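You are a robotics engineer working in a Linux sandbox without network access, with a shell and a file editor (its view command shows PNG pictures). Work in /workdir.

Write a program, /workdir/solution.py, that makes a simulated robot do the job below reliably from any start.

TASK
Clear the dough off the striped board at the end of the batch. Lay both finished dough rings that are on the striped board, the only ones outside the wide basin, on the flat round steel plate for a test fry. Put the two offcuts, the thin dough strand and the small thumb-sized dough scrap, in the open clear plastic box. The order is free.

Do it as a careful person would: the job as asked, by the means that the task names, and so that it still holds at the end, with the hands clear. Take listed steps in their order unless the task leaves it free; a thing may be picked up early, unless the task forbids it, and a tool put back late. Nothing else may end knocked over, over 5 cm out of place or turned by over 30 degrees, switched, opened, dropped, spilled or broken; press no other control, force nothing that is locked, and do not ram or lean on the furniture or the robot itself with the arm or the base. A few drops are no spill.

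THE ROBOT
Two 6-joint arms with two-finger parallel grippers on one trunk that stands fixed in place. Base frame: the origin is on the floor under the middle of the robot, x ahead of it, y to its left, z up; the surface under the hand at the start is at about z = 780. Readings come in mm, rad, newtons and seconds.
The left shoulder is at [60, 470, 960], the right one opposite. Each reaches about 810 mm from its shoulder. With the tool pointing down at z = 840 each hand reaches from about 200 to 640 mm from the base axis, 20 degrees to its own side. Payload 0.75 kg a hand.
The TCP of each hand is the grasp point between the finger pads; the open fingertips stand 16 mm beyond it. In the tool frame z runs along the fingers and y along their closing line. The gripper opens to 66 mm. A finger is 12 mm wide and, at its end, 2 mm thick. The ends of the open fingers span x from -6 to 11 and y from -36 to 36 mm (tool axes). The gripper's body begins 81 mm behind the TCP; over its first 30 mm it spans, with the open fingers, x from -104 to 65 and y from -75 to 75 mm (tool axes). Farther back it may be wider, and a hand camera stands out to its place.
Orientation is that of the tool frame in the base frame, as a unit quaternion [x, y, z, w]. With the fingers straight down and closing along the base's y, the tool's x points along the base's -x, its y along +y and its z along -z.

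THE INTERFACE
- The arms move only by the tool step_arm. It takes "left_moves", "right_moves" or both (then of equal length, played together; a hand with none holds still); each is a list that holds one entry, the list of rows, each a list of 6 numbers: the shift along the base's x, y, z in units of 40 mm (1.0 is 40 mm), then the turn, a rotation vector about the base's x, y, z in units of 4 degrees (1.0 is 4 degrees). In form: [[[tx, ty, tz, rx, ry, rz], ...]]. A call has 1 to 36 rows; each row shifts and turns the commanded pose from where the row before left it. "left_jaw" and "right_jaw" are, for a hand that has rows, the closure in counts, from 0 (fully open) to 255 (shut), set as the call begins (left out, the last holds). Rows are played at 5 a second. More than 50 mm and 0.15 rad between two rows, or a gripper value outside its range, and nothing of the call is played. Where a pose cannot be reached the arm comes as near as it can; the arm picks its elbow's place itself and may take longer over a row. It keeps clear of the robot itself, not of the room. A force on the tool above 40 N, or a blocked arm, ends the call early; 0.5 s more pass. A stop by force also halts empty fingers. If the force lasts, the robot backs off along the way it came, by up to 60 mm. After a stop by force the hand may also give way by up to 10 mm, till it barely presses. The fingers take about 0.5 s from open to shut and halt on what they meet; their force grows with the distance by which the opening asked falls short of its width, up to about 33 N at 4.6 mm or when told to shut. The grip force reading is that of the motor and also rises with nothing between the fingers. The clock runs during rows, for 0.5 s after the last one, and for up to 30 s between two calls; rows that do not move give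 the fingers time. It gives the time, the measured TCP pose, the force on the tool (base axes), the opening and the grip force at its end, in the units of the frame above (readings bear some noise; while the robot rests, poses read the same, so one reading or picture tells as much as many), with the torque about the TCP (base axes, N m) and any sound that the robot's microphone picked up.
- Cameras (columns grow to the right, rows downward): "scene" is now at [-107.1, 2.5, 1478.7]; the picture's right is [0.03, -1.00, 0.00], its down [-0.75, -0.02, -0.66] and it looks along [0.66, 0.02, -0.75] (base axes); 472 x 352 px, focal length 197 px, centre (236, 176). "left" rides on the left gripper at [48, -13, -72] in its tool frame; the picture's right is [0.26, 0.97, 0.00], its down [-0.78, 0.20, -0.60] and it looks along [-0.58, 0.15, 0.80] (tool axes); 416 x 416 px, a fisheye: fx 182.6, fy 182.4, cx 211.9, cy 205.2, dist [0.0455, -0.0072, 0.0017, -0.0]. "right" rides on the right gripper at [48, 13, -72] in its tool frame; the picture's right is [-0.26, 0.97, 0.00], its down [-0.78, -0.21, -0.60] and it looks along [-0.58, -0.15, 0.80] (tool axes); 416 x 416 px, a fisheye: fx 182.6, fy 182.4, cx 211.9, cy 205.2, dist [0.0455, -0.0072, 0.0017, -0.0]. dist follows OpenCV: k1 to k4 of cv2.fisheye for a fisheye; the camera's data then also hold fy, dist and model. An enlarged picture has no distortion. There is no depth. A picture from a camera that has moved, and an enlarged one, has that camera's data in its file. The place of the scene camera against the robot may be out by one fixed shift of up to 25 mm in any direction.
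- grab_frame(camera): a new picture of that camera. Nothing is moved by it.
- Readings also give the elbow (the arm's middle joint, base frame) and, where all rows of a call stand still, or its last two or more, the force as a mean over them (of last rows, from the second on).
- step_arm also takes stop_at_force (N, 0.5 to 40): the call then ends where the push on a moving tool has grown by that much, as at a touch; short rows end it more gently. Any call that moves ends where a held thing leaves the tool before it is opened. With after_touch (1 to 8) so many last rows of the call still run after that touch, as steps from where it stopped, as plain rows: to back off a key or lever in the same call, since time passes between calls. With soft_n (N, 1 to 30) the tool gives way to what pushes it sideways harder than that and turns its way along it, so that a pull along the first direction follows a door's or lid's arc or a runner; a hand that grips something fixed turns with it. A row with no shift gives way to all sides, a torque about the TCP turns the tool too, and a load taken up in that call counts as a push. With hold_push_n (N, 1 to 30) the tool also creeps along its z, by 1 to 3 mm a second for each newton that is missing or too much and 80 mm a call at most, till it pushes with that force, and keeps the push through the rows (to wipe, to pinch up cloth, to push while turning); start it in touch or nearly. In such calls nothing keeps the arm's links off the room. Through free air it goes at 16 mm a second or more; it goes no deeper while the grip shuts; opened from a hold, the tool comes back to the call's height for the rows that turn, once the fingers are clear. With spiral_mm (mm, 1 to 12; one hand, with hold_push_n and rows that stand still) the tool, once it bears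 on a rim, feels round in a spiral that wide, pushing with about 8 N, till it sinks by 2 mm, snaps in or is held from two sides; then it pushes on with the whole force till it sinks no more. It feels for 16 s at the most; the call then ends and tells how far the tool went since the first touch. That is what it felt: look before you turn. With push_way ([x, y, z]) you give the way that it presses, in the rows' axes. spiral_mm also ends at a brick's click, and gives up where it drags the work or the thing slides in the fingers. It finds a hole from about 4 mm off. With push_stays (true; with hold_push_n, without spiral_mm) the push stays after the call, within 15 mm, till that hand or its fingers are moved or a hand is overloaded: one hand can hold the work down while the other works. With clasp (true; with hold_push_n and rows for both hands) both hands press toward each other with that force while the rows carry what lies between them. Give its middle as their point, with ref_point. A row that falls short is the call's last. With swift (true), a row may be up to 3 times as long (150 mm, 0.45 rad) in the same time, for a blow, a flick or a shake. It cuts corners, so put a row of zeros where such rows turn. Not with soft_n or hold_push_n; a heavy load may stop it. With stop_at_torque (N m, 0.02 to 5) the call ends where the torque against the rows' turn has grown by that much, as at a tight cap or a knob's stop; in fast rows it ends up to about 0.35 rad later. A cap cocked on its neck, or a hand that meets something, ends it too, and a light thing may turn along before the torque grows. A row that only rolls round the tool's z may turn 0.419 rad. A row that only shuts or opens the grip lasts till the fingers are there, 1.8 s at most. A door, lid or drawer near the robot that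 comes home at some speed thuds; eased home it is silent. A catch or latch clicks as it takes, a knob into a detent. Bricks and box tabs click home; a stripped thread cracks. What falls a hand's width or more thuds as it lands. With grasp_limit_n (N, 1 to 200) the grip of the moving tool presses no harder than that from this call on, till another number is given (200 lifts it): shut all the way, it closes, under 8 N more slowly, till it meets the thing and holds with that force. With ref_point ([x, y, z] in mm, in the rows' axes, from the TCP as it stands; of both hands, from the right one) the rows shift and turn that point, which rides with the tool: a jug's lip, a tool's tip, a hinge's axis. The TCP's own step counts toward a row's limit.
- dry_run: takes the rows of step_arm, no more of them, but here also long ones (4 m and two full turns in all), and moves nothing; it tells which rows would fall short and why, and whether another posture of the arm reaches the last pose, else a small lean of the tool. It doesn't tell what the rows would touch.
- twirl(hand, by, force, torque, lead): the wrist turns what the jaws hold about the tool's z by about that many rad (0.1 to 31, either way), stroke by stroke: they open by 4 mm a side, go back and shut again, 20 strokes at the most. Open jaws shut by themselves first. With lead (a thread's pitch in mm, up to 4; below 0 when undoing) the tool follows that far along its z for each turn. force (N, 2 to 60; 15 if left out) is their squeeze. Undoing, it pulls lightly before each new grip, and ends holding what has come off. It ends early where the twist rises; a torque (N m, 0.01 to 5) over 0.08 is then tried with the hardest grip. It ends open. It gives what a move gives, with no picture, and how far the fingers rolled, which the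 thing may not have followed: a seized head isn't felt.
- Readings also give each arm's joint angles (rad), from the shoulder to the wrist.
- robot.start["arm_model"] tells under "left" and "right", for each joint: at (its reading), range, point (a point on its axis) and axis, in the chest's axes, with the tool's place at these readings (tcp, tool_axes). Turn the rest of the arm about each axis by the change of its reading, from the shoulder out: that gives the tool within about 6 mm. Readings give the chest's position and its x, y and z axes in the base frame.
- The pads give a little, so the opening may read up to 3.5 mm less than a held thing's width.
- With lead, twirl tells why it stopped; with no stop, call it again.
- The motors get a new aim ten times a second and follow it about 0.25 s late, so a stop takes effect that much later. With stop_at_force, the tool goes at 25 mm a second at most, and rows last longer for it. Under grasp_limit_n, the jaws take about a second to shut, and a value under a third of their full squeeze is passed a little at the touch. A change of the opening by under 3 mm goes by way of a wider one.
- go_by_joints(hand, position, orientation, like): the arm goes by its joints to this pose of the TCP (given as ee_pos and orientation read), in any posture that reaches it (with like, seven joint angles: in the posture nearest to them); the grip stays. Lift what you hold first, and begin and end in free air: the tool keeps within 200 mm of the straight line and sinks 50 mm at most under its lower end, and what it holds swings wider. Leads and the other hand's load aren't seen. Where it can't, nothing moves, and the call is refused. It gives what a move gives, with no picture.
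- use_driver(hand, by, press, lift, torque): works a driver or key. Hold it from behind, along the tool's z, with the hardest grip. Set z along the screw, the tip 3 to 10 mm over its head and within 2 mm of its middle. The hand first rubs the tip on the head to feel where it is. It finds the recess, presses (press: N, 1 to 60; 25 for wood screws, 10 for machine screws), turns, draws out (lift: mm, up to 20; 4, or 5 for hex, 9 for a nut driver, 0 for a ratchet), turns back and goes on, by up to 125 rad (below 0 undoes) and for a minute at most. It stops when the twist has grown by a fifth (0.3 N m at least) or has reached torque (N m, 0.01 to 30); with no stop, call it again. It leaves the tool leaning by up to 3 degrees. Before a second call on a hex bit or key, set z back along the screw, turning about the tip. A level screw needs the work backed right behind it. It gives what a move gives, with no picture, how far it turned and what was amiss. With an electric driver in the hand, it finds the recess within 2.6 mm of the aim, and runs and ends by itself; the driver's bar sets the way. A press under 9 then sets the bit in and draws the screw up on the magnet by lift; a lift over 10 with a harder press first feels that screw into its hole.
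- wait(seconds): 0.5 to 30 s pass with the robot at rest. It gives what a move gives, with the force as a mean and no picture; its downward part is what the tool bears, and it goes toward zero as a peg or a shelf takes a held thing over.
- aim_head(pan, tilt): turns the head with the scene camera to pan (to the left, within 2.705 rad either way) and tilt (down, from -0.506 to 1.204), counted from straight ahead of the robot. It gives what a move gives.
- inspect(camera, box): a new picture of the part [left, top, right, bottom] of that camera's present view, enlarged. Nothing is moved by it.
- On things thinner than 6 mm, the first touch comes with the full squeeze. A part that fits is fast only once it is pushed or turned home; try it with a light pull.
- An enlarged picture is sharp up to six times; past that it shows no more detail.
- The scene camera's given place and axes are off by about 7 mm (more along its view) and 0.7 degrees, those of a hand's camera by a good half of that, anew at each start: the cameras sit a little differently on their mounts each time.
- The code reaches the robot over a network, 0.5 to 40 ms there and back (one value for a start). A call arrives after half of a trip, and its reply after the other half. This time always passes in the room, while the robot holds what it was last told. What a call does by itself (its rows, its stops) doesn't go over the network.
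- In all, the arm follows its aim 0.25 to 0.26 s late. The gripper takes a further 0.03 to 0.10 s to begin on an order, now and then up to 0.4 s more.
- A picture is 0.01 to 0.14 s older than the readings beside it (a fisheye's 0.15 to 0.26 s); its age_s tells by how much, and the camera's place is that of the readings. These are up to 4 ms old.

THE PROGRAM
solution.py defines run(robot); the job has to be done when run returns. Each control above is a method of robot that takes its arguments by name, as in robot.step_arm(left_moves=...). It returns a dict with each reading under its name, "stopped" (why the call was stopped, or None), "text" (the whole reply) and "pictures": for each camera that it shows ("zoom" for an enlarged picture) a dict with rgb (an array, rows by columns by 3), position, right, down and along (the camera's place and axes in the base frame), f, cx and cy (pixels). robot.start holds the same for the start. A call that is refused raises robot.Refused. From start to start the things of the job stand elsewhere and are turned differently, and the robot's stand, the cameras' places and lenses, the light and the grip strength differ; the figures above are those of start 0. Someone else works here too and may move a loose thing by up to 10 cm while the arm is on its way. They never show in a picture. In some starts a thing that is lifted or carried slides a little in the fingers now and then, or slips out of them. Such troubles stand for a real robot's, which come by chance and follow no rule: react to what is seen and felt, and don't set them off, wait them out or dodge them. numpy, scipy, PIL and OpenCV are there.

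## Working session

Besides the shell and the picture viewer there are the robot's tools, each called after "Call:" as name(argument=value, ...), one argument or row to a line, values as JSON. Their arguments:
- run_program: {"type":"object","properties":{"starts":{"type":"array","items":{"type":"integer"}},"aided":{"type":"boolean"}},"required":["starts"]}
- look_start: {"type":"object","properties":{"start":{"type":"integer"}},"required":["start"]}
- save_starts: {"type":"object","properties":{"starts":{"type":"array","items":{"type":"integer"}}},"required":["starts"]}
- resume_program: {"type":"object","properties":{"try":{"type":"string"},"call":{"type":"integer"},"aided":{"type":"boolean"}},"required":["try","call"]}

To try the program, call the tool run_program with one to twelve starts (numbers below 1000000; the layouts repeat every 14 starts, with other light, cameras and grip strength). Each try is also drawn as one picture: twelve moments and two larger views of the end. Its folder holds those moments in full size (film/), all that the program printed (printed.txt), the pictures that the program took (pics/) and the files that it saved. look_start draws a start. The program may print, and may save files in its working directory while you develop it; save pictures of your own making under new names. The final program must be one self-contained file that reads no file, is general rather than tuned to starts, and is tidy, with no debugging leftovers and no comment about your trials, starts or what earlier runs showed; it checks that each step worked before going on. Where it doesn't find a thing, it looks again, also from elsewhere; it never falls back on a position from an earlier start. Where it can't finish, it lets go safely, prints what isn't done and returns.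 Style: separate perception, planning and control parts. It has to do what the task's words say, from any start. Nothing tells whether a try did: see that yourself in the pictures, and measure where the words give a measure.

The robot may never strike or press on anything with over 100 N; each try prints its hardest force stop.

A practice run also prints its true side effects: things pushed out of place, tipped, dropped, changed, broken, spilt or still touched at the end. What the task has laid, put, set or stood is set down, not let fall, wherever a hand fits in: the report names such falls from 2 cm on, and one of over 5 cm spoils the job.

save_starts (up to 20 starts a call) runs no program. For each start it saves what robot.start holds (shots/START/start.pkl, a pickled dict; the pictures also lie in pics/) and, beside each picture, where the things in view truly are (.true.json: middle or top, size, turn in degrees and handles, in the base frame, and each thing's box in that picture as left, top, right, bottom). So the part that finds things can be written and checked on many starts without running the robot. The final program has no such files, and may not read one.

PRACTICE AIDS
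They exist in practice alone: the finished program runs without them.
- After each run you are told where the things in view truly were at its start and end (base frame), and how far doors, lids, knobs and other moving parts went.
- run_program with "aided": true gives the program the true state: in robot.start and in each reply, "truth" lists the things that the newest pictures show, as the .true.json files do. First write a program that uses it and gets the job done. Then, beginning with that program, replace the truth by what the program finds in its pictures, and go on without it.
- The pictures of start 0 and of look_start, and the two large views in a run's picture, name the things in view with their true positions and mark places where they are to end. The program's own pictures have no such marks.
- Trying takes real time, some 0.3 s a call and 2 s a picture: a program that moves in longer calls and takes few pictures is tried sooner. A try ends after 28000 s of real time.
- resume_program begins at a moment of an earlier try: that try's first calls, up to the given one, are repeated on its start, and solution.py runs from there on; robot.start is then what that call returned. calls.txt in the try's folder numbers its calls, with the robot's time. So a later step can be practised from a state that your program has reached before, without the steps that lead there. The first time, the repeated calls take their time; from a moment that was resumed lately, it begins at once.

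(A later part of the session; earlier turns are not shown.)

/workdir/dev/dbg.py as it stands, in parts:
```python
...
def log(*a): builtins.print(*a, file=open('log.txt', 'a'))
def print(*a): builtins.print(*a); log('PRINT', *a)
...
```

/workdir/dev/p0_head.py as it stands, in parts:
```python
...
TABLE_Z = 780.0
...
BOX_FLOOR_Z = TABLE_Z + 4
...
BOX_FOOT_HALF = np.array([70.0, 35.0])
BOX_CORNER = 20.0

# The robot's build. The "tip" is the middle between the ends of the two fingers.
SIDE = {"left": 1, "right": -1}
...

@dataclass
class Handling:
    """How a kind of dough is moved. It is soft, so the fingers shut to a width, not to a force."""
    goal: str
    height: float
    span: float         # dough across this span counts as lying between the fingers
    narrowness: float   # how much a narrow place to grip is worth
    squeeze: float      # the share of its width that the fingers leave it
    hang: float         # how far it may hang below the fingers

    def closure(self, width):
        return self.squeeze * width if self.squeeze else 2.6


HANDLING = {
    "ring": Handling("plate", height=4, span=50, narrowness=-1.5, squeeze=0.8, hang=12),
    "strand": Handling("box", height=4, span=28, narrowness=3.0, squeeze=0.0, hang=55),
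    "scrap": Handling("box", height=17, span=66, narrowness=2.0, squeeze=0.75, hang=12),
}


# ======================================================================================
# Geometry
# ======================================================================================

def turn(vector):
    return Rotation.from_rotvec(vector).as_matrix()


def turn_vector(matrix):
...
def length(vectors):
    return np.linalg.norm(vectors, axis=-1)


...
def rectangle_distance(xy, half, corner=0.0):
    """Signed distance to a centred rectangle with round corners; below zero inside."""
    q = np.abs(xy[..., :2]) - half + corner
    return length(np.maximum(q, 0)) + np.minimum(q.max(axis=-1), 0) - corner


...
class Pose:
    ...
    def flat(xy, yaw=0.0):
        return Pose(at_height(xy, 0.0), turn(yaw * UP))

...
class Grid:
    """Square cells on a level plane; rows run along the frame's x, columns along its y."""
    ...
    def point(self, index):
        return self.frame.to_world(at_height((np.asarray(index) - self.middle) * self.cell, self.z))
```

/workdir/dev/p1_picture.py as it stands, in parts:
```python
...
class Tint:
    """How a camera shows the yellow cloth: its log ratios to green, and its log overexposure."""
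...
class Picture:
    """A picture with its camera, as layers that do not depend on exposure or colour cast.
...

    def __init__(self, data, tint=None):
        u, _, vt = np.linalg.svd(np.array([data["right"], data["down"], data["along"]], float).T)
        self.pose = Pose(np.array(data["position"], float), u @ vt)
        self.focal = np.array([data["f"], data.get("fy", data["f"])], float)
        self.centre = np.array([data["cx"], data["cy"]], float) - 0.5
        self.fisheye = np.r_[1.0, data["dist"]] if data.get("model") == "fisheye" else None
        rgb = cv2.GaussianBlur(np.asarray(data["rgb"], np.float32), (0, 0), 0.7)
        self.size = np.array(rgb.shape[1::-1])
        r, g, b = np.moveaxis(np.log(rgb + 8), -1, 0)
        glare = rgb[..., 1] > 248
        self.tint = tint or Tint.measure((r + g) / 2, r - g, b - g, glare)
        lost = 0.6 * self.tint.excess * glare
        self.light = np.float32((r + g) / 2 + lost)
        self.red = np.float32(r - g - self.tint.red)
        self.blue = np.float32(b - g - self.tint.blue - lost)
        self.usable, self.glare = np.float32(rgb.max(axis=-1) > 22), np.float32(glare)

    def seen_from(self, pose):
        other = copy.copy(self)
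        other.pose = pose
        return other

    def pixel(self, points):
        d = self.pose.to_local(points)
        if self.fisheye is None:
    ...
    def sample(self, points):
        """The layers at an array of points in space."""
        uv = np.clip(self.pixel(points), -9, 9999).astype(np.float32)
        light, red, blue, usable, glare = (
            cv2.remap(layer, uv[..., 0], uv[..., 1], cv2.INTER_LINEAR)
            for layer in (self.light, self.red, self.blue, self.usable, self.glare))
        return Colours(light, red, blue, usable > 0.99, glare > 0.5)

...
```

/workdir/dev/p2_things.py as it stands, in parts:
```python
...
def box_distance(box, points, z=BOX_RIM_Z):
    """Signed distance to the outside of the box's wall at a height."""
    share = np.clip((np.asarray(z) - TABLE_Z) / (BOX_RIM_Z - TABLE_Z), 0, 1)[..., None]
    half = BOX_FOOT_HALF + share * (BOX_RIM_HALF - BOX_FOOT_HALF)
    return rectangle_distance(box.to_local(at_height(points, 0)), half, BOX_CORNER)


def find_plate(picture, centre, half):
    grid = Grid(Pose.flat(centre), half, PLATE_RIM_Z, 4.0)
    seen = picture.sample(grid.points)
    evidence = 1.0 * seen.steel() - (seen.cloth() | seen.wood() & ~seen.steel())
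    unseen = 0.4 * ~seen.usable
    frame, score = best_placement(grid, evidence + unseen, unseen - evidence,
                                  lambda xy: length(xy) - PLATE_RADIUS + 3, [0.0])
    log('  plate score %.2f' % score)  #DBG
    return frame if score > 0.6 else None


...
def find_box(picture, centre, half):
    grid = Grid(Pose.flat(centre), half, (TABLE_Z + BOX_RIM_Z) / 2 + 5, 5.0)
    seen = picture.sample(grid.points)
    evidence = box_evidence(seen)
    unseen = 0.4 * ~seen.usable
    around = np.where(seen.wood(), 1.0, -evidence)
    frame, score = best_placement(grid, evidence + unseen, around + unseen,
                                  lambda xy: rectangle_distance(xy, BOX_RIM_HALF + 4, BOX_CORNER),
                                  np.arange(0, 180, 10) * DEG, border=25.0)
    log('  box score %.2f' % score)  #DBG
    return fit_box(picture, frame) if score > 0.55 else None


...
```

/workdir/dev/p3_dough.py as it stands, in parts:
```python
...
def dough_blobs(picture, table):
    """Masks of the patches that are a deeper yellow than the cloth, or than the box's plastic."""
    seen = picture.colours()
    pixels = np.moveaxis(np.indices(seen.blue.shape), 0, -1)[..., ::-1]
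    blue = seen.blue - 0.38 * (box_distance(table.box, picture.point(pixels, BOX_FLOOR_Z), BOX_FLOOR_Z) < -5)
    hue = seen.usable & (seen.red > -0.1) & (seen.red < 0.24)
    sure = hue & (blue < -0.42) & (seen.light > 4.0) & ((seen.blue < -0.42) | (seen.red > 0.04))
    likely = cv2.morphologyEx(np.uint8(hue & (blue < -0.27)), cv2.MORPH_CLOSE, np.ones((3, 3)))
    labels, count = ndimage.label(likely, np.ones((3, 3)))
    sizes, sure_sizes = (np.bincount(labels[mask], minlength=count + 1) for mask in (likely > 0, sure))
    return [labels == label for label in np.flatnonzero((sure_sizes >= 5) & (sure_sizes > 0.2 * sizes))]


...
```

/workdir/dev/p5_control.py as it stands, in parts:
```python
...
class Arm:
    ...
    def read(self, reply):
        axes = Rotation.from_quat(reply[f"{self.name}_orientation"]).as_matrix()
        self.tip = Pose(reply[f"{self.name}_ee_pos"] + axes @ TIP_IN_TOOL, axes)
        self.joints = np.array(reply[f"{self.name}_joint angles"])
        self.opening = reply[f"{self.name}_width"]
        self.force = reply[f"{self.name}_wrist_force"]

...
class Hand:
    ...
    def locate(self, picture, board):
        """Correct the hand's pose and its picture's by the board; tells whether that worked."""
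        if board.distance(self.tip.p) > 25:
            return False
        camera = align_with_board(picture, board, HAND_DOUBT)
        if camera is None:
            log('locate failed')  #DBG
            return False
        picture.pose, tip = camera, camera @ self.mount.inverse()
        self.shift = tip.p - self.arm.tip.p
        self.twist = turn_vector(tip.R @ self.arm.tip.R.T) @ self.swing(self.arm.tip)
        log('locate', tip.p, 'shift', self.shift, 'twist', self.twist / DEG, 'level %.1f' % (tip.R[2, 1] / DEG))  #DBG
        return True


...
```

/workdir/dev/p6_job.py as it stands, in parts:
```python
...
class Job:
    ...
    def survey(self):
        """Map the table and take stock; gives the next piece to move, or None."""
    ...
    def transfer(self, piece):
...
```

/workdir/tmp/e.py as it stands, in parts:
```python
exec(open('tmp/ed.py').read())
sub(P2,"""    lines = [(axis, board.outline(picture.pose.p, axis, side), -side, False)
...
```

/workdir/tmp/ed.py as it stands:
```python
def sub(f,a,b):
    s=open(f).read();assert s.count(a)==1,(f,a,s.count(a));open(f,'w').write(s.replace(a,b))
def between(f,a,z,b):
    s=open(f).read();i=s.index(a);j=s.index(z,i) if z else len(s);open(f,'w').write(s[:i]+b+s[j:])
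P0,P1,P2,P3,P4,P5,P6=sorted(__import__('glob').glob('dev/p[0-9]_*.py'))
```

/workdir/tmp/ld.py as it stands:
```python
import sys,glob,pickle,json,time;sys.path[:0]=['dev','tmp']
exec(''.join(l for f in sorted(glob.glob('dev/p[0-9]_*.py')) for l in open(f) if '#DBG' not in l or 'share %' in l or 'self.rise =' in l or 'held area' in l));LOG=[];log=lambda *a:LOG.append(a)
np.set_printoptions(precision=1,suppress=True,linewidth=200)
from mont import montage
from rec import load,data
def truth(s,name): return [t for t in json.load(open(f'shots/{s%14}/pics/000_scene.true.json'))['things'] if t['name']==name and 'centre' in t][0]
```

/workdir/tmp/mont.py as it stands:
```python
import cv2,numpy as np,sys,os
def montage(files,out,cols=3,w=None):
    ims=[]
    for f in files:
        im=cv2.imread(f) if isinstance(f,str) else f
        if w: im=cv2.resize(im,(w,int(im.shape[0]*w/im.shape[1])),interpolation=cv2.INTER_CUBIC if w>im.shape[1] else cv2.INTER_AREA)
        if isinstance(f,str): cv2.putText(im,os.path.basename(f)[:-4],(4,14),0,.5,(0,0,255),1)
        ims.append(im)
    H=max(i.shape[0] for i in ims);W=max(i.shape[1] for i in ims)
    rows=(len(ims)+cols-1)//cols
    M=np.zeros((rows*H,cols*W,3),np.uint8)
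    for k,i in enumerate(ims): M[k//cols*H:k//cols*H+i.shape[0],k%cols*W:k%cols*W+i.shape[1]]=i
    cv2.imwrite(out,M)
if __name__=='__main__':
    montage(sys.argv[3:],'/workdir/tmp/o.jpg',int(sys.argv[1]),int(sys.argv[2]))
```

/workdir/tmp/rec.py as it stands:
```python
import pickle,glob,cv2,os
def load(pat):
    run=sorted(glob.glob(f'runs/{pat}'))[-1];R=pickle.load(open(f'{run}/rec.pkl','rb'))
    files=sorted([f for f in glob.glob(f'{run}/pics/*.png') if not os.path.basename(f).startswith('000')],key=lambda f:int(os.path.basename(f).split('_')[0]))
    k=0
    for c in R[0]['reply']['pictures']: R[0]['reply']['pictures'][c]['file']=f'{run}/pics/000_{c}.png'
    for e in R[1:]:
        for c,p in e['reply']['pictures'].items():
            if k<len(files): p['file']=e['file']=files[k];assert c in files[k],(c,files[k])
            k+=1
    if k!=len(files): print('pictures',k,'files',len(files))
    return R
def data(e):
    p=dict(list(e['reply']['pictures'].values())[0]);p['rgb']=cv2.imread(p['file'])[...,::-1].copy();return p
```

View /workdir/tmp/o2.jpg

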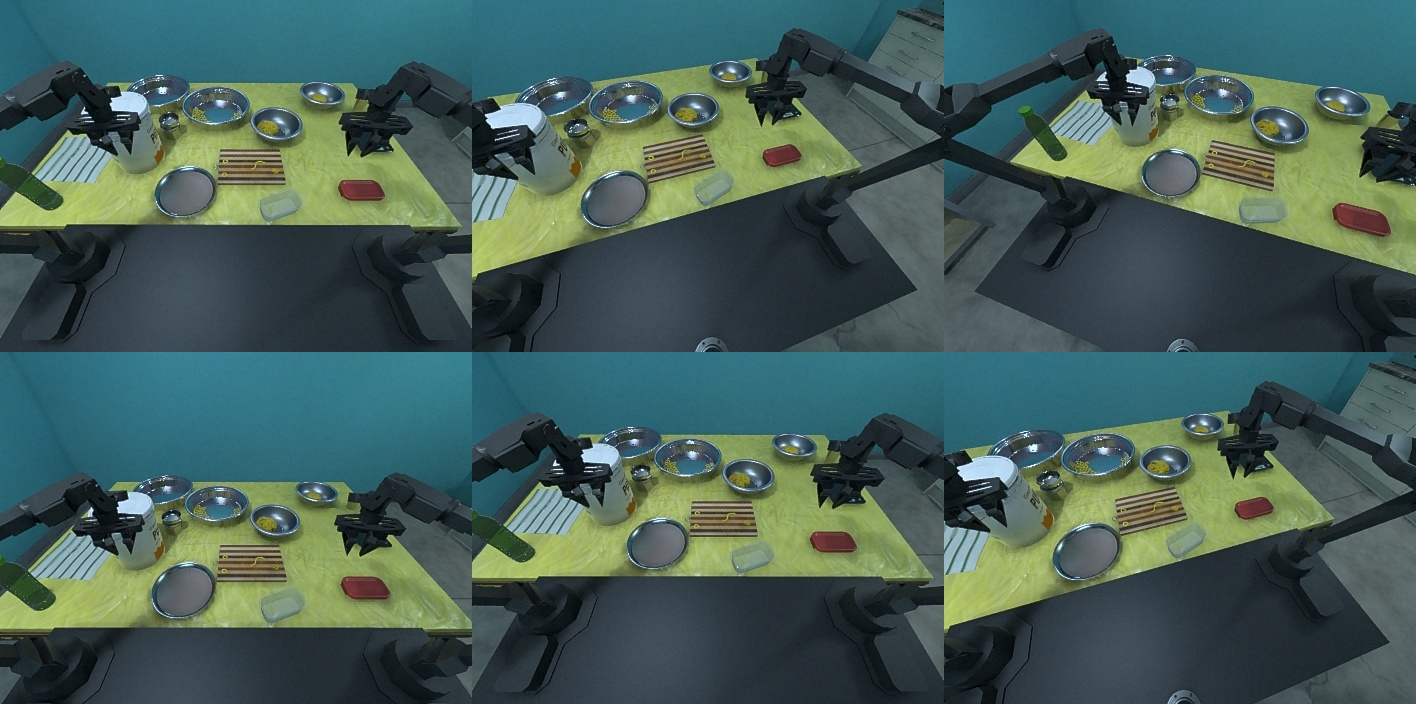

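View /workdir/tmp/o.jpg

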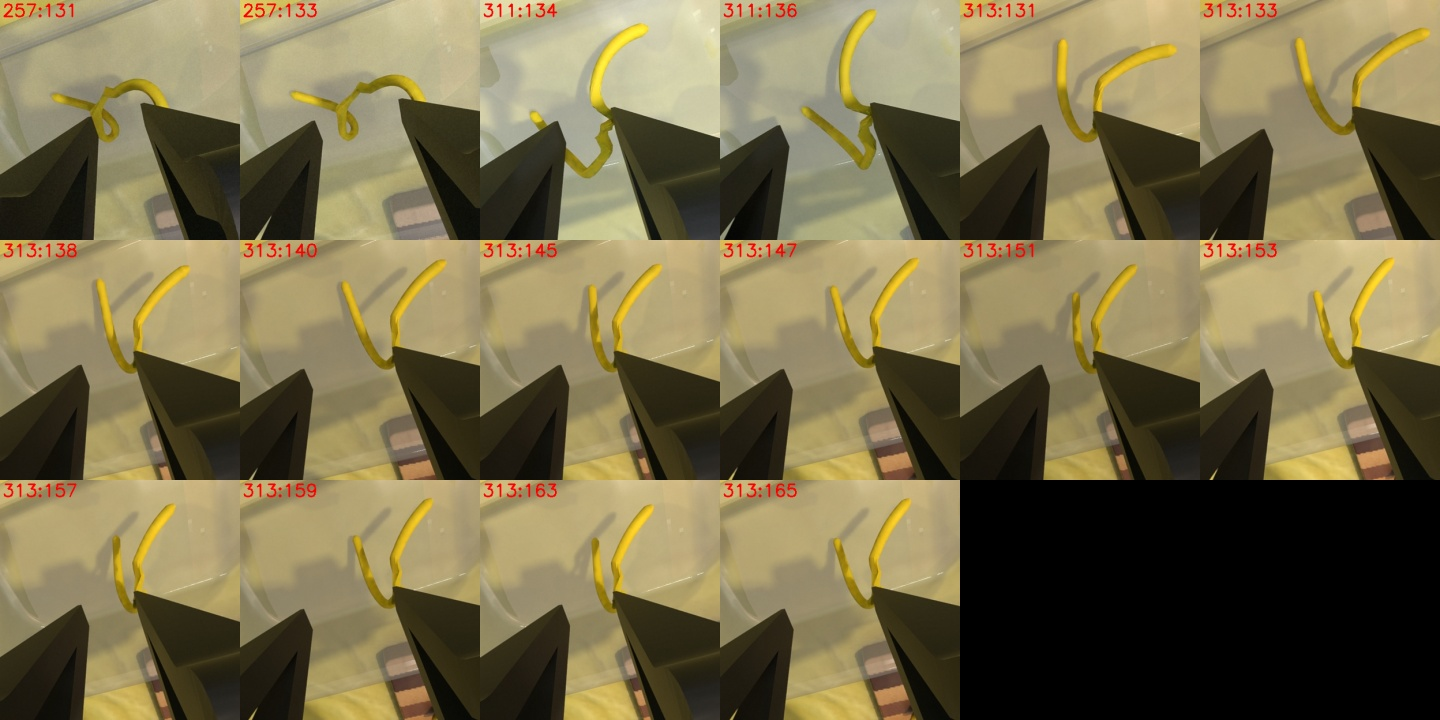

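```bash
cd /workdir && cat > tmp/tint.py <<'EOF'
exec(open('tmp/ld.py').read())
np.set_printoptions(precision=2)
def mode(rgb):
    rgb=cv2.GaussianBlur(np.float32(rgb),(0,0),0.7);r,g,b=np.moveaxis(np.log(rgb+8),-1,0)
    red,blue,light=r-g,b-g,(r+g)/2
    m=(light>4.3)&(rgb[...,1]<=248)
    H,xe,ye=np.histogram2d(red[m],blue[m],bins=[np.arange(-.4,.5,.02),np.arange(-1.2,-.15,.04)])
    H=ndimage.gaussian_filter(H,1);i,j=np.unravel_index(H.argmax(),H.shape)
    return xe[i]+.01,ye[j]+.02,H.max()/red.size
out={c:[] for c in('scene','left','right')}
for d in sorted(glob.glob('shots/*/start.pkl')):
    s=pickle.load(open(d,'rb'))
    for c in out:
        t=Picture(s['pictures'][c]).tint
        out[c].append((int(d.split('/')[1]),t.red,t.blue,*mode(s['pictures'][c]['rgb'])))
for c in out:
    a=np.array(out[c]);print(c,len(a),a[:,1:].mean(0),a[:,1:].std(0),a[:,1:].min(0),a[:,1:].max(0));print(a[np.argsort(-abs(a[:,3]-.05))[:5]]); print(a[np.argsort(-abs(a[:,3]-a[:,1]))[:2]])
for f in sorted(glob.glob('runs/033_start312/pics/000_*.png')): print(f,mode(cv2.imread(f)[...,::-1]))
EOF
python tmp/tint.py
```

```text
scene 114 [ 0.06 -0.59  0.06 -0.6   0.01] [0.03 0.04 0.03 0.06 0.  ] [-0.01 -0.67 -0.01 -0.7   0.01] [ 0.13 -0.49  0.13 -0.18  0.01]
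[[104.     0.13  -0.65   0.13  -0.66   0.01]
 [ 18.     0.12  -0.63   0.13  -0.66   0.01]
 [268.     0.12  -0.67   0.13  -0.7    0.01]
 [210.     0.11  -0.63   0.11  -0.66   0.01]
 [252.     0.1   -0.67   0.11  -0.18   0.01]]
[[  2.     0.    -0.52  -0.01  -0.54   0.01]
 [249.     0.06  -0.59   0.07  -0.62   0.01]]
left 114 [ 0.07 -0.57  0.07 -0.58  0.01] [0.03 0.04 0.03 0.06 0.  ] [-0.   -0.66 -0.01 -0.66  0.  ] [ 0.17 -0.46  0.19 -0.18  0.02]
[[244.     0.17  -0.58   0.19  -0.66   0.01]
 [ 76.     0.14  -0.6    0.15  -0.62   0.02]
 [258.     0.14  -0.66   0.13  -0.66   0.01]
 [273.     0.14  -0.65   0.13  -0.66   0.01]
 [239.     0.12  -0.62   0.11  -0.62   0.01]]
[[  0.     0.1   -0.52   0.05  -0.5    0.01]
 [257.     0.05  -0.51   0.01  -0.18   0.  ]]
right 114 [ 0.05 -0.54  0.05 -0.57  0.01] [0.03 0.04 0.03 0.05 0.  ] [-0.   -0.66 -0.01 -0.7   0.  ] [ 0.14 -0.41  0.15 -0.26  0.02]
[[273.     0.14  -0.62   0.15  -0.66   0.01]
 [104.     0.12  -0.61   0.13  -0.66   0.01]
 [248.     0.13  -0.57   0.13  -0.58   0.01]
 [254.     0.1   -0.57   0.11  -0.62   0.01]
 [252.     0.1   -0.6    0.11  -0.66   0.01]]
[[  0.     0.05  -0.46   0.01  -0.34   0.01]
 [263.     0.07  -0.48   0.05  -0.46   0.  ]]
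runs/033_start312/pics/000_left.png (np.float64(0.05000000000000037), np.float64(-0.6199999999999994), np.float64(0.015537622319905974))
runs/033_start312/pics/000_right.png (np.float64(0.030000000000000353), np.float64(-0.5799999999999994), np.float64(0.008707232708722283))
runs/033_start312/pics/000_scene.png (np.float64(-0.12999999999999978), np.float64(-0.49999999999999933), np.float64(0.007920451344718707))
```

Call:
save_starts(
  starts=[312,400,401,402,403,404,405,406,407,408,409,410,411,412,413,414,415,416,417,418],
)

```text
shots/312: start.pkl, pics/000_scene.true.json, pics/000_right.true.json, pics/000_left.true.json
shots/400: start.pkl, pics/000_scene.true.json, pics/000_right.true.json, pics/000_left.true.json
shots/401: start.pkl, pics/000_scene.true.json, pics/000_right.true.json, pics/000_left.true.json
shots/402: start.pkl, pics/000_scene.true.json, pics/000_right.true.json, pics/000_left.true.json
shots/403: start.pkl, pics/000_scene.true.json, pics/000_right.true.json, pics/000_left.true.json
shots/404: start.pkl, pics/000_scene.true.json, pics/000_right.true.json, pics/000_left.true.json
shots/405: start.pkl, pics/000_scene.true.json, pics/000_right.true.json, pics/000_left.true.json
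shots/406: start.pkl, pics/000_scene.true.json, pics/000_right.true.json, pics/000_left.true.json
shots/407: start.pkl, pics/000_scene.true.json, pics/000_right.true.json, pics/000_left.true.json
shots/408: start.pkl, pics/000_scene.true.json, pics/000_right.true.json, pics/000_left.true.json
shots/409: start.pkl, pics/000_scene.true.json, pics/000_right.true.json, pics/000_left.true.json
shots/410: start.pkl, pics/000_scene.true.json, pics/000_right.true.json, pics/000_left.true.json
shots/411: start.pkl, pics/000_scene.true.json, pics/000_right.true.json, pics/000_left.true.json
shots/412: start.pkl, pics/000_scene.true.json, pics/000_right.true.json, pics/000_left.true.json
shots/413: start.pkl, pics/000_scene.true.json, pics/000_right.true.json, pics/000_left.true.json
shots/414: start.pkl, pics/000_scene.true.json, pics/000_right.true.json, pics/000_left.true.json
shots/415: start.pkl, pics/000_scene.true.json, pics/000_right.true.json, pics/000_left.true.json
shots/416: start.pkl, pics/000_scene.true.json, pics/000_right.true.json, pics/000_left.true.json
shots/417: start.pkl, pics/000_scene.true.json, pics/000_right.true.json, pics/000_left.true.json
shots/418: start.pkl, pics/000_scene.true.json, pics/000_right.true.json, pics/000_left.true.json
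```

Call:
save_starts(
  starts=[420,421,422,423,424,425,426,427,428,429,430,431,432,433,434,435,436,437,438,439],
)

```text
shots/420: start.pkl, pics/000_scene.true.json, pics/000_right.true.json, pics/000_left.true.json
shots/421: start.pkl, pics/000_scene.true.json, pics/000_right.true.json, pics/000_left.true.json
shots/422: start.pkl, pics/000_scene.true.json, pics/000_right.true.json, pics/000_left.true.json
shots/423: start.pkl, pics/000_scene.true.json, pics/000_right.true.json, pics/000_left.true.json
shots/424: start.pkl, pics/000_scene.true.json, pics/000_right.true.json, pics/000_left.true.json
shots/425: start.pkl, pics/000_scene.true.json, pics/000_right.true.json, pics/000_left.true.json
shots/426: start.pkl, pics/000_scene.true.json, pics/000_right.true.json, pics/000_left.true.json
shots/427: start.pkl, pics/000_scene.true.json, pics/000_right.true.json, pics/000_left.true.json
shots/428: start.pkl, pics/000_scene.true.json, pics/000_right.true.json, pics/000_left.true.json
shots/429: start.pkl, pics/000_scene.true.json, pics/000_right.true.json, pics/000_left.true.json
shots/430: start.pkl, pics/000_scene.true.json, pics/000_right.true.json, pics/000_left.true.json
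shots/431: start.pkl, pics/000_scene.true.json, pics/000_right.true.json, pics/000_left.true.json
shots/432: start.pkl, pics/000_scene.true.json, pics/000_right.true.json, pics/000_left.true.json
shots/433: start.pkl, pics/000_scene.true.json, pics/000_right.true.json, pics/000_left.true.json
shots/434: start.pkl, pics/000_scene.true.json, pics/000_right.true.json, pics/000_left.true.json
shots/435: start.pkl, pics/000_scene.true.json, pics/000_right.true.json, pics/000_left.true.json
shots/436: start.pkl, pics/000_scene.true.json, pics/000_right.true.json, pics/000_left.true.json
shots/437: start.pkl, pics/000_scene.true.json, pics/000_right.true.json, pics/000_left.true.json
shots/438: start.pkl, pics/000_scene.true.json, pics/000_right.true.json, pics/000_left.true.json
shots/439: start.pkl, pics/000_scene.true.json, pics/000_right.true.json, pics/000_left.true.json
```

Call:
save_starts(
  starts=[440,441,442,443,444,445,446,447,448,449,450,451,452,453,454,455,456,457,458,459],
)

```text
shots/440: start.pkl, pics/000_scene.true.json, pics/000_right.true.json, pics/000_left.true.json
shots/441: start.pkl, pics/000_scene.true.json, pics/000_right.true.json, pics/000_left.true.json
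shots/442: start.pkl, pics/000_scene.true.json, pics/000_right.true.json, pics/000_left.true.json
shots/443: start.pkl, pics/000_scene.true.json, pics/000_right.true.json, pics/000_left.true.json
shots/444: start.pkl, pics/000_scene.true.json, pics/000_right.true.json, pics/000_left.true.json
shots/445: start.pkl, pics/000_scene.true.json, pics/000_right.true.json, pics/000_left.true.json
shots/446: start.pkl, pics/000_scene.true.json, pics/000_right.true.json, pics/000_left.true.json
shots/447: start.pkl, pics/000_scene.true.json, pics/000_right.true.json, pics/000_left.true.json
shots/448: start.pkl, pics/000_scene.true.json, pics/000_right.true.json, pics/000_left.true.json
shots/449: start.pkl, pics/000_scene.true.json, pics/000_right.true.json, pics/000_left.true.json
shots/450: start.pkl, pics/000_scene.true.json, pics/000_right.true.json, pics/000_left.true.json
shots/451: start.pkl, pics/000_scene.true.json, pics/000_right.true.json, pics/000_left.true.json
shots/452: start.pkl, pics/000_scene.true.json, pics/000_right.true.json, pics/000_left.true.json
shots/453: start.pkl, pics/000_scene.true.json, pics/000_right.true.json, pics/000_left.true.json
shots/454: start.pkl, pics/000_scene.true.json, pics/000_right.true.json, pics/000_left.true.json
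shots/455: start.pkl, pics/000_scene.true.json, pics/000_right.true.json, pics/000_left.true.json
shots/456: start.pkl, pics/000_scene.true.json, pics/000_right.true.json, pics/000_left.true.json
shots/457: start.pkl, pics/000_scene.true.json, pics/000_right.true.json, pics/000_left.true.json
shots/458: start.pkl, pics/000_scene.true.json, pics/000_right.true.json, pics/000_left.true.json
shots/459: start.pkl, pics/000_scene.true.json, pics/000_right.true.json, pics/000_left.true.json
```

Call:
save_starts(
  starts=[460,461,462,463,464,465,466,467,468,469,470,471,472,473,474,475,476,477,478,479],
)

```text
shots/460: start.pkl, pics/000_scene.true.json, pics/000_right.true.json, pics/000_left.true.json
shots/461: start.pkl, pics/000_scene.true.json, pics/000_right.true.json, pics/000_left.true.json
shots/462: start.pkl, pics/000_scene.true.json, pics/000_right.true.json, pics/000_left.true.json
shots/463: start.pkl, pics/000_scene.true.json, pics/000_right.true.json, pics/000_left.true.json
shots/464: start.pkl, pics/000_scene.true.json, pics/000_right.true.json, pics/000_left.true.json
shots/465: start.pkl, pics/000_scene.true.json, pics/000_right.true.json, pics/000_left.true.json
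shots/466: start.pkl, pics/000_scene.true.json, pics/000_right.true.json, pics/000_left.true.json
shots/467: start.pkl, pics/000_scene.true.json, pics/000_right.true.json, pics/000_left.true.json
shots/468: start.pkl, pics/000_scene.true.json, pics/000_right.true.json, pics/000_left.true.json
shots/469: start.pkl, pics/000_scene.true.json, pics/000_right.true.json, pics/000_left.true.json
shots/470: start.pkl, pics/000_scene.true.json, pics/000_right.true.json, pics/000_left.true.json
shots/471: start.pkl, pics/000_scene.true.json, pics/000_right.true.json, pics/000_left.true.json
shots/472: start.pkl, pics/000_scene.true.json, pics/000_right.true.json, pics/000_left.true.json
shots/473: start.pkl, pics/000_scene.true.json, pics/000_right.true.json, pics/000_left.true.json
shots/474: start.pkl, pics/000_scene.true.json, pics/000_right.true.json, pics/000_left.true.json
shots/475: start.pkl, pics/000_scene.true.json, pics/000_right.true.json, pics/000_left.true.json
shots/476: start.pkl, pics/000_scene.true.json, pics/000_right.true.json, pics/000_left.true.json
shots/477: start.pkl, pics/000_scene.true.json, pics/000_right.true.json, pics/000_left.true.json
shots/478: start.pkl, pics/000_scene.true.json, pics/000_right.true.json, pics/000_left.true.json
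shots/479: start.pkl, pics/000_scene.true.json, pics/000_right.true.json, pics/000_left.true.json
```

Call:
save_starts(
  starts=[480,481,482,483,484,485,486,487,488,489,490,491,492,493,494,495,496,497,498,499],
)

```text
shots/480: start.pkl, pics/000_scene.true.json, pics/000_right.true.json, pics/000_left.true.json
shots/481: start.pkl, pics/000_scene.true.json, pics/000_right.true.json, pics/000_left.true.json
shots/482: start.pkl, pics/000_scene.true.json, pics/000_right.true.json, pics/000_left.true.json
shots/483: start.pkl, pics/000_scene.true.json, pics/000_right.true.json, pics/000_left.true.json
shots/484: start.pkl, pics/000_scene.true.json, pics/000_right.true.json, pics/000_left.true.json
shots/485: start.pkl, pics/000_scene.true.json, pics/000_right.true.json, pics/000_left.true.json
shots/486: start.pkl, pics/000_scene.true.json, pics/000_right.true.json, pics/000_left.true.json
shots/487: start.pkl, pics/000_scene.true.json, pics/000_right.true.json, pics/000_left.true.json
shots/488: start.pkl, pics/000_scene.true.json, pics/000_right.true.json, pics/000_left.true.json
shots/489: start.pkl, pics/000_scene.true.json, pics/000_right.true.json, pics/000_left.true.json
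shots/490: start.pkl, pics/000_scene.true.json, pics/000_right.true.json, pics/000_left.true.json
shots/491: start.pkl, pics/000_scene.true.json, pics/000_right.true.json, pics/000_left.true.json
shots/492: start.pkl, pics/000_scene.true.json, pics/000_right.true.json, pics/000_left.true.json
shots/493: start.pkl, pics/000_scene.true.json, pics/000_right.true.json, pics/000_left.true.json
shots/494: start.pkl, pics/000_scene.true.json, pics/000_right.true.json, pics/000_left.true.json
shots/495: start.pkl, pics/000_scene.true.json, pics/000_right.true.json, pics/000_left.true.json
shots/496: start.pkl, pics/000_scene.true.json, pics/000_right.true.json, pics/000_left.true.json
shots/497: start.pkl, pics/000_scene.true.json, pics/000_right.true.json, pics/000_left.true.json
shots/498: start.pkl, pics/000_scene.true.json, pics/000_right.true.json, pics/000_left.true.json
shots/499: start.pkl, pics/000_scene.true.json, pics/000_right.true.json, pics/000_left.true.json
```

```bash
cd /workdir && cat > tmp/tint.py <<'EOF'
exec(open('tmp/ld.py').read())
np.set_printoptions(precision=2)
def meas(d):
    P=Picture(d,Tint(0,0,0)); c=P.sample(Grid(Pose.flat([450,0]),[250,600],TABLE_Z,12.).points)
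    m=c.usable&~c.glare&(c.blue-c.red/2<-.2)
    X=np.c_[c.red[m],c.blue[m]/2];L=c.light[m]
    near=length(X[:,None]-X)<.05
    k=near[np.argmax(near@np.exp(L))]
    g=np.float32(d['rgb'][...,1]);res=g-cv2.medianBlur(g,3)
    lap=np.abs(g-cv2.GaussianBlur(g,(0,0),1));gr=np.abs(cv2.GaussianBlur(g,(0,0),1)-cv2.GaussianBlur(g,(0,0),3))
    return np.median(X[k,0]),2*np.median(X[k,1]),np.exp(np.median(L[k])),c.glare.mean(),k.sum(),np.abs(res).mean(),np.percentile(lap,99.5)/np.percentile(gr,99.5)
out={c:[] for c in('scene','left','right')}
for d in sorted(glob.glob('shots/*/start.pkl')):
    s=pickle.load(open(d,'rb'))
    for c in out: out[c].append((int(d.split('/')[1]),*meas(s['pictures'][c])))
for c in out:
    a=np.array(out[c]);print(c,len(a))
    for j,n in enumerate('red blue light glare n noise sharp'.split(),1):
        o=np.argsort(a[:,j]);f=lambda I:' '.join('%d:%.2f'%(a[i,0],a[i,j]) for i in I)
        print('  ',n,'med %.2f'%np.median(a[:,j]),'|',f(o[:3]),'|',f(o[-3:]))
EOF
python tmp/tint.py
```

```text
scene 214
   red med 0.06 | 312:-0.12 209:-0.01 269:-0.01 | 401:0.13 104:0.14 496:0.14
   blue med -0.60 | 464:-0.70 496:-0.70 476:-0.70 | 312:-0.51 456:-0.50 261:-0.49
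   light med 198.26 | 497:122.02 490:126.59 218:147.11 | 22:245.54 7:246.37 19:251.94
   glare med 0.00 | 0:0.00 1:0.00 104:0.00 | 431:0.15 244:0.17 459:0.39
   n med 2099.00 | 459:707.00 19:1064.00 481:1219.00 | 449:2379.00 220:2388.00 205:2392.00
   noise med 2.12 | 20:1.06 428:1.09 482:1.09 | 257:3.26 488:3.31 417:3.53
   sharp med 1.14 | 466:0.76 449:0.77 224:0.78 | 408:1.67 238:1.68 422:1.75
left 214
   red med 0.07 | 473:-0.02 469:-0.02 13:-0.01 | 273:0.14 76:0.14 244:0.19
   blue med -0.57 | 496:-0.67 258:-0.66 214:-0.66 | 453:-0.32 478:-0.28 257:-0.26
   light med 202.18 | 478:68.75 257:71.85 453:73.30 | 492:252.30 268:253.48 0:254.53
   glare med 0.00 | 104:0.00 14:0.00 17:0.00 | 453:0.23 478:0.26 257:0.31
   n med 1224.00 | 223:375.00 19:410.00 257:452.00 | 241:1598.00 242:1661.00 203:1663.00
   noise med 1.03 | 428:0.45 458:0.47 259:0.50 | 468:1.88 435:1.89 245:2.13
   sharp med 0.65 | 456:0.38 467:0.39 469:0.40 | 474:1.13 437:1.13 245:1.17
right 214
   red med 0.05 | 406:-0.06 461:-0.04 410:-0.02 | 496:0.12 248:0.13 273:0.15
   blue med -0.56 | 496:-0.70 220:-0.69 273:-0.67 | 0:-0.30 6:-0.27 19:-0.27
   light med 203.60 | 19:68.31 6:103.92 460:142.24 | 494:243.46 238:244.73 478:245.52
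   glare med 0.00 | 0:0.00 1:0.00 10:0.00 | 19:0.16 407:0.24 6:0.49
   n med 1072.00 | 6:293.00 221:377.00 407:404.00 | 466:1276.00 48:1280.00 444:1292.00
   noise med 0.93 | 409:0.40 464:0.42 248:0.43 | 277:1.83 247:1.84 498:1.93
   sharp med 0.64 | 90:0.36 258:0.37 218:0.37 | 7:1.06 456:1.07 24:1.10
```

```bash
cd /workdir && cat tmp/hd.py tmp/reg.py; cat dev/rec.py tmp/rec.py 2>/dev/null
```

```text
exec(open('tmp/ld.py').read())
for run in sorted(glob.glob('runs/'+sys.argv[1]))[int(sys.argv[2])::2]:
  R=load(run[5:]);s=int(run.split('start')[1])
  class Fake:
    aim_head=lambda s,**k:0
    def grab_frame(s,camera): return {'pictures':{camera:data(R[s.ids.pop(0)])}}
    def inspect(s,camera,box): return {'pictures':{'zoom':data(R[s.ids.pop(0)])}}
  f=Fake();h=Head(f);out=[]
  I=[i for i,en in enumerate(R[:-1]) if en['name']=='grab_frame' and en['kw']['camera']=='scene' and R[i+1]['kw'].get('camera')=='scene']
  for i in (I[:1] if s!=309 else I[:6])[::-1]:
    f.ids=[i,i+1];r=h.map_table();out.append(LOG[-1][0][-4:]+'@%.0f'%h.rise)
  t=r[0];P=np.array(truth(s,'steel plate')['centre'][:2]);B=P-[-140,277];X=np.array(truth(s,'food box')['centre'][:2])
  L=open(run+'/log.txt').read().split('TABLE')[1].replace('[',' ').replace(']',' ').split();o=np.array(L[:6],float).reshape(3,2)
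  F=Pose.flat(t.board.frame.p,wrap(t.board.frame.yaw,np.pi/2))
  print(s,*out,turn_vector(h.correction.R)[:2]/DEG,'plate',F.to_local(t.plate.p)[:2]-(P-B),'box',F.to_local(t.box.p)[:2]-(X-B),'old',((o[1:]-o[0])@F.R[:2,:2]-[P-B,X-B]).ravel().round())
exec(open('tmp/ld.py').read())
for run in sys.argv[1:]:
  R=load(run)
  class Fake:
    start=R[0]['reply'];aim_head=lambda s,**k:0
    def grab_frame(s,camera): return {'pictures':{camera:data(R[s.ids.pop(0)])}}
    def inspect(s,camera,box): return {'pictures':{'zoom':data(R[s.ids.pop(0)])}}
  f=Fake();h=Head(f);tint={};table=None;out=[]
  for i,en in enumerate(R[:116]):
    if en['name']!='grab_frame': continue
    c=en['kw']['camera']
    if c=='scene':
        if R[i+1]['name']=='inspect' and R[i+1]['kw']['camera']=='scene': f.ids=[i,i+1];table,_=h.map_table();out.append('|'+LOG[-1][0][-4:]+'@%.0f:'%h.rise)
        continue
    d=data(en);p=Picture(d,tint.get(c));tint[c]=p.tint
    if not table: continue
    e=[x for x in R[:i] if x['name']=='step_arm'][-1]['reply'];A=Rotation.from_quat(e[c+'_orientation']).as_matrix();tip=Pose(e[c+'_ee_pos']+A@TIP_IN_TOOL,A)
    if table.board.distance(tip.p)>25: continue
    q=p.seen_from(tip.inverse()@p.pose)
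    for side in (-1,1):
        for b in finger_bodies(side,e[c+'_width']): q.hide(b)
    cam=align_with_board(p,table.board,np.array([15,15,10,4*DEG,4*DEG,4*DEG]))
    out.append(LOG[-1][0][-4:]+(str((cam.p-p.pose.p).round().astype(int).tolist()).replace(' ','') if cam else 'NONE'))
  print(run,*out)
import pickle,glob,cv2,os
def load(pat):
    run=sorted(glob.glob(f'runs/{pat}'))[-1];R=pickle.load(open(f'{run}/rec.pkl','rb'))
    files=sorted([f for f in glob.glob(f'{run}/pics/*.png') if not os.path.basename(f).startswith('000')],key=lambda f:int(os.path.basename(f).split('_')[0]))
    k=0
    for c in R[0]['reply']['pictures']: R[0]['reply']['pictures'][c]['file']=f'{run}/pics/000_{c}.png'
    for e in R[1:]:
        for c,p in e['reply']['pictures'].items():
            if k<len(files): p['file']=e['file']=files[k];assert c in files[k],(c,files[k])
            k+=1
    if k!=len(files): print('pictures',k,'files',len(files))
    return R
def data(e):
    p=dict(list(e['reply']['pictures'].values())[0]);p['rgb']=cv2.imread(p['file'])[...,::-1].copy();return p
```

```bash
cd /workdir && python - <<'EOF'
exec(open('tmp/ed.py').read())
between(P1,"@dataclass\nclass Tint:","    def __init__(self, data",'''@dataclass
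class Tint:
    """How a camera shows the yellow cloth, in logs: brightness, ratios to green, overexposure."""
    light: float
    red: float
    blue: float
    excess: float

    @staticmethod
    def measure(light, red, blue, glare):
        """From the pixels that show the table, most of which is cloth."""
        bright = ~glare & (light > np.percentile(light, 75) - 0.9)
        cloth = bright & (blue - red / 2 <= np.percentile((blue - red / 2)[bright], 40))
        for _ in range(2):
            cloth = bright & (np.abs(red - np.median(red[cloth])) < 0.13)
            cloth &= np.abs(blue - np.percentile(blue[cloth], 30)) < 0.25
        own_light, own_red, own_blue = (np.median(layer[cloth]) for layer in (light, red, blue))
        excess = np.median((light + blue)[cloth | glare]) - own_blue - np.log(263)
        return Tint(own_light, own_red, own_blue, max(excess, 0.0))


class Picture:
    """A picture with its camera, as layers that do not depend on exposure or colour cast.

    light is the log brightness, red and blue are log ratios to green; all count from the cloth's.
    glare marks overexposed pixels, which are brighter and yellower than they read.
    """

''')
between(P1,"        r, g, b = np.moveaxis(np.log","    def seen_from",'''        r, g, b = np.moveaxis(np.log(rgb + 8), -1, 0)
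        layers = light, red, blue, glare = (r + g) / 2, r - g, b - g, rgb[..., 1] > 248
        if tint is None:
            table = rectangle_distance(self.point(self.pixels(), TABLE_Z) - WORK_MIDDLE, WORK_HALF) < 0
            tint = Tint.measure(*(layer[table] for layer in layers))
        lost = 0.6 * tint.excess * glare
        self.tint = tint
        self.light = np.float32(light - tint.light + lost)
        self.red = np.float32(red - tint.red)
        self.blue = np.float32(blue - tint.blue - lost)
        self.usable, self.glare = np.float32(rgb.max(axis=-1) > 22), np.float32(glare)

    def pixels(self):
        return np.moveaxis(np.indices(self.size[::-1])[::-1], 0, -1)

''')
sub(P0,"BOX_CORNER = 20.0\n","BOX_CORNER = 20.0\nWORK_MIDDLE, WORK_HALF = np.array([480.0, 0.0, TABLE_Z]), np.array([330.0, 650.0])\n")
sub(P3,"""    pixels = np.moveaxis(np.indices(seen.blue.shape), 0, -1)[..., ::-1]
    blue = seen.blue - 0.38 * (box_distance(table.box, picture.point(pixels, BOX_FLOOR_Z), BOX_FLOOR_Z) < -5)
""","""    in_box = box_distance(table.box, picture.point(picture.pixels(), BOX_FLOOR_Z), BOX_FLOOR_Z) < -5
    blue = seen.blue - 0.38 * in_box
""")
sub(P3,"(seen.light > 4.0)","(seen.light > -1.3)")
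EOF
cat > tmp/tint2.py <<'EOF'
exec(open('tmp/ld.py').read())
out={c:[] for c in('scene','left','right')}
for d in sorted(glob.glob('shots/*/start.pkl')):
    s=pickle.load(open(d,'rb'))
    for c in out: t=Picture(s['pictures'][c]).tint;out[c].append((int(d.split('/')[1]),np.exp(t.light),t.red,t.blue,t.excess))
for c in out:
    a=np.array(out[c]);print(c,len(a))
    for j,n in enumerate('light red blue excess'.split(),1):
        o=np.argsort(a[:,j]);f=lambda I:' '.join('%d:%.2f'%(a[i,0],a[i,j]) for i in I)
        print('  ',n,'med %.2f'%np.median(a[:,j]),'|',f(o[:3]),'|',f(o[-3:]))
EOF
python tmp/tint2.py
cat > tmp/aug.py <<'EOF'
import sys,glob,pickle,builtins,re;sys.path[:0]=['dev','tmp']
exec(''.join(open(f).read() for f in sorted(glob.glob('dev/p[0-9]_*.py'))))
from rec import load
np.set_printoptions(precision=1,suppress=True,linewidth=200)
LOG=[]
def log(*a): LOG.append(' '.join(map(str,a)))
class Done(BaseException): pass
AUG={'same':{},'r-':dict(r=-.22),'r+':dict(r=.2),'b+':dict(b=.25),'b-':dict(b=-.25),'warm':dict(r=.15,b=-.2),'cold':dict(r=-.18,b=.2),'g-':dict(r=.15,b=.15,k=.85),'dark':dict(k=.5),'dark2':dict(k=.35,n=2),'bright':dict(k=1.35),'blur':dict(s=1.0),'noise':dict(n=6)}
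class Replay:
    Refused=type('R',(Exception,),{})
    def __init__(s,R,a): s.R=R;s.a=a;s.i=1;s.start=s.rep(R[0]);s.rng=None
    def rep(s,e):
        q=dict(e['reply']);q['pictures']={}
        for c,p in e['reply']['pictures'].items():
            a=s.a;im=np.float32(cv2.imread(p['file'])[...,::-1])*a.get('k',1)*np.exp([a.get('r',0),0,a.get('b',0)])
            if 's' in a: im=cv2.GaussianBlur(im,(0,0),a['s'])
            im=im+np.random.default_rng(s.i).normal(0,a.get('n',0),im.shape)
            q['pictures'][c]=dict(p,rgb=np.uint8(np.clip(im+.5,0,255)))
        return q
    def aim_head(s,**k):
        if s.R[s.i]['name']=='aim_head': s.i+=1
        else: log('FAIL aim');raise Done
    def step_arm(s,**k):
        if s.i<len(s.R) and s.R[s.i]['name']=='step_arm': s.last=s.R[s.i];s.i+=1
        return s.rep(s.last)
    def pic(s,name,camera):
        while s.i<len(s.R) and s.R[s.i]['name']=='step_arm':
            s.last=s.R[s.i];s.i+=1
            for h in s.job.hands: h.arm.read(s.last['reply'])
        if s.i>=len(s.R) or (s.R[s.i]['name'],s.R[s.i]['kw'].get('camera'))!=(name,camera): log('DESYNC',s.i,name,camera);raise Done
        s.i+=1;return s.rep(s.R[s.i-1])
    grab_frame=lambda s,camera:s.pic('grab_frame',camera)
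    inspect=lambda s,camera,box:s.pic('inspect',camera)
def one(args):
    name,a=args;LOG.clear();r=Replay(load(name),AUG[a])
    try:
        r.job=j=Job(r)
        while (p:=j.survey()): j.transfer(p)
        end='OK' if not j.missing else str(j.missing)
    except Done: end=LOG[-1]+' after '+LOG[-2][:60]
    except Setback as e: end='SETBACK %s @%d'%(e,r.i)
    def vals(k): return [float(l.split(k)[1].split()[0]) for l in LOG if k in l] or [0]
    H=np.array(vals('held area'));W=vals('width')
    open('tmp/aug_%s_%s.txt'%(name,a),'w').write('\n'.join(LOG))
    return '%s %-6s share %.2f plate %.2f box %.2f locfail %d calib %d held %.0f w %.1f %s'%(name,a,min(vals('share')),min(vals('plate score')),min(vals('box score')),sum('locate failed' in l for l in LOG),sum(l.startswith('calib') and 'None' not in l for l in LOG),H.sum(),np.mean(W),end)
if __name__=='__main__':
    import multiprocessing as mp
    cv2.setNumThreads(1)
    augs=list(AUG) if sys.argv[1]=='all' else sys.argv[1].split(',')
    with mp.Pool(mp.cpu_count()) as P:
        for l in P.imap(one,[(n,a) for n in sys.argv[2:] for a in augs]): print(l,flush=True)
EOF
nproc; time OMP_NUM_THREADS=1 python tmp/aug.py all 033_start314
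```

```text
scene 214
   light med 194.46 | 497:121.79 490:126.98 34:145.16 | 400:241.59 19:242.71 7:242.90
   red med 0.06 | 312:-0.12 491:-0.01 244:-0.00 | 268:0.13 104:0.14 496:0.14
   blue med -0.60 | 464:-0.70 496:-0.70 476:-0.69 | 456:-0.50 227:-0.49 261:-0.49
   excess med 0.00 | 0:0.00 1:0.00 10:0.00 | 8:0.00 90:0.00 459:0.02
left 214
   light med 201.39 | 487:108.18 266:154.14 426:154.99 | 237:247.88 0:248.52 27:249.32
   red med 0.07 | 473:-0.02 469:-0.02 13:-0.01 | 273:0.14 76:0.14 244:0.20
   blue med -0.57 | 496:-0.67 258:-0.66 214:-0.65 | 223:-0.38 478:-0.22 257:-0.12
   excess med 0.00 | 0:0.00 1:0.00 10:0.00 | 2:0.01 223:0.02 453:0.04
right 214
   light med 206.46 | 460:141.37 236:158.58 430:159.08 | 238:241.80 478:242.47 263:243.16
   red med 0.05 | 406:-0.06 461:-0.03 438:-0.01 | 496:0.12 248:0.13 273:0.15
   blue med -0.54 | 496:-0.69 220:-0.68 273:-0.64 | 263:-0.33 461:-0.32 6:-0.20
   excess med 0.00 | 0:0.00 1:0.00 10:0.00 | 19:0.07 407:0.08 6:0.16
2multiprocessing.pool.RemoteTraceback: 
"""
Traceback (most recent call last):
  File "/workdir/tmp/aug.py", line 38, in one
    while (p:=j.survey()): j.transfer(p)
                           ~~~~~~~~~~^^^
  File "<string>", line 1277, in transfer
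NameError: name 'snap' is not defined
"""

The above exception was the direct cause of the following exception:

Traceback (most recent call last):
  File "/workdir/tmp/aug.py", line 51, in <module>
    for l in P.imap(one,[(n,a) for n in sys.argv[2:] for a in augs]): print(l,flush=True)
             ~~~~~~^^^^^^^^^^^^^^^^^^^^^^^^^^^^^^^^^^^^^^^^^^^^^^^^^
NameError: name 'snap' is not defined

real	0m3.902s
user	0m6.310s
sys	0m0.506s
```

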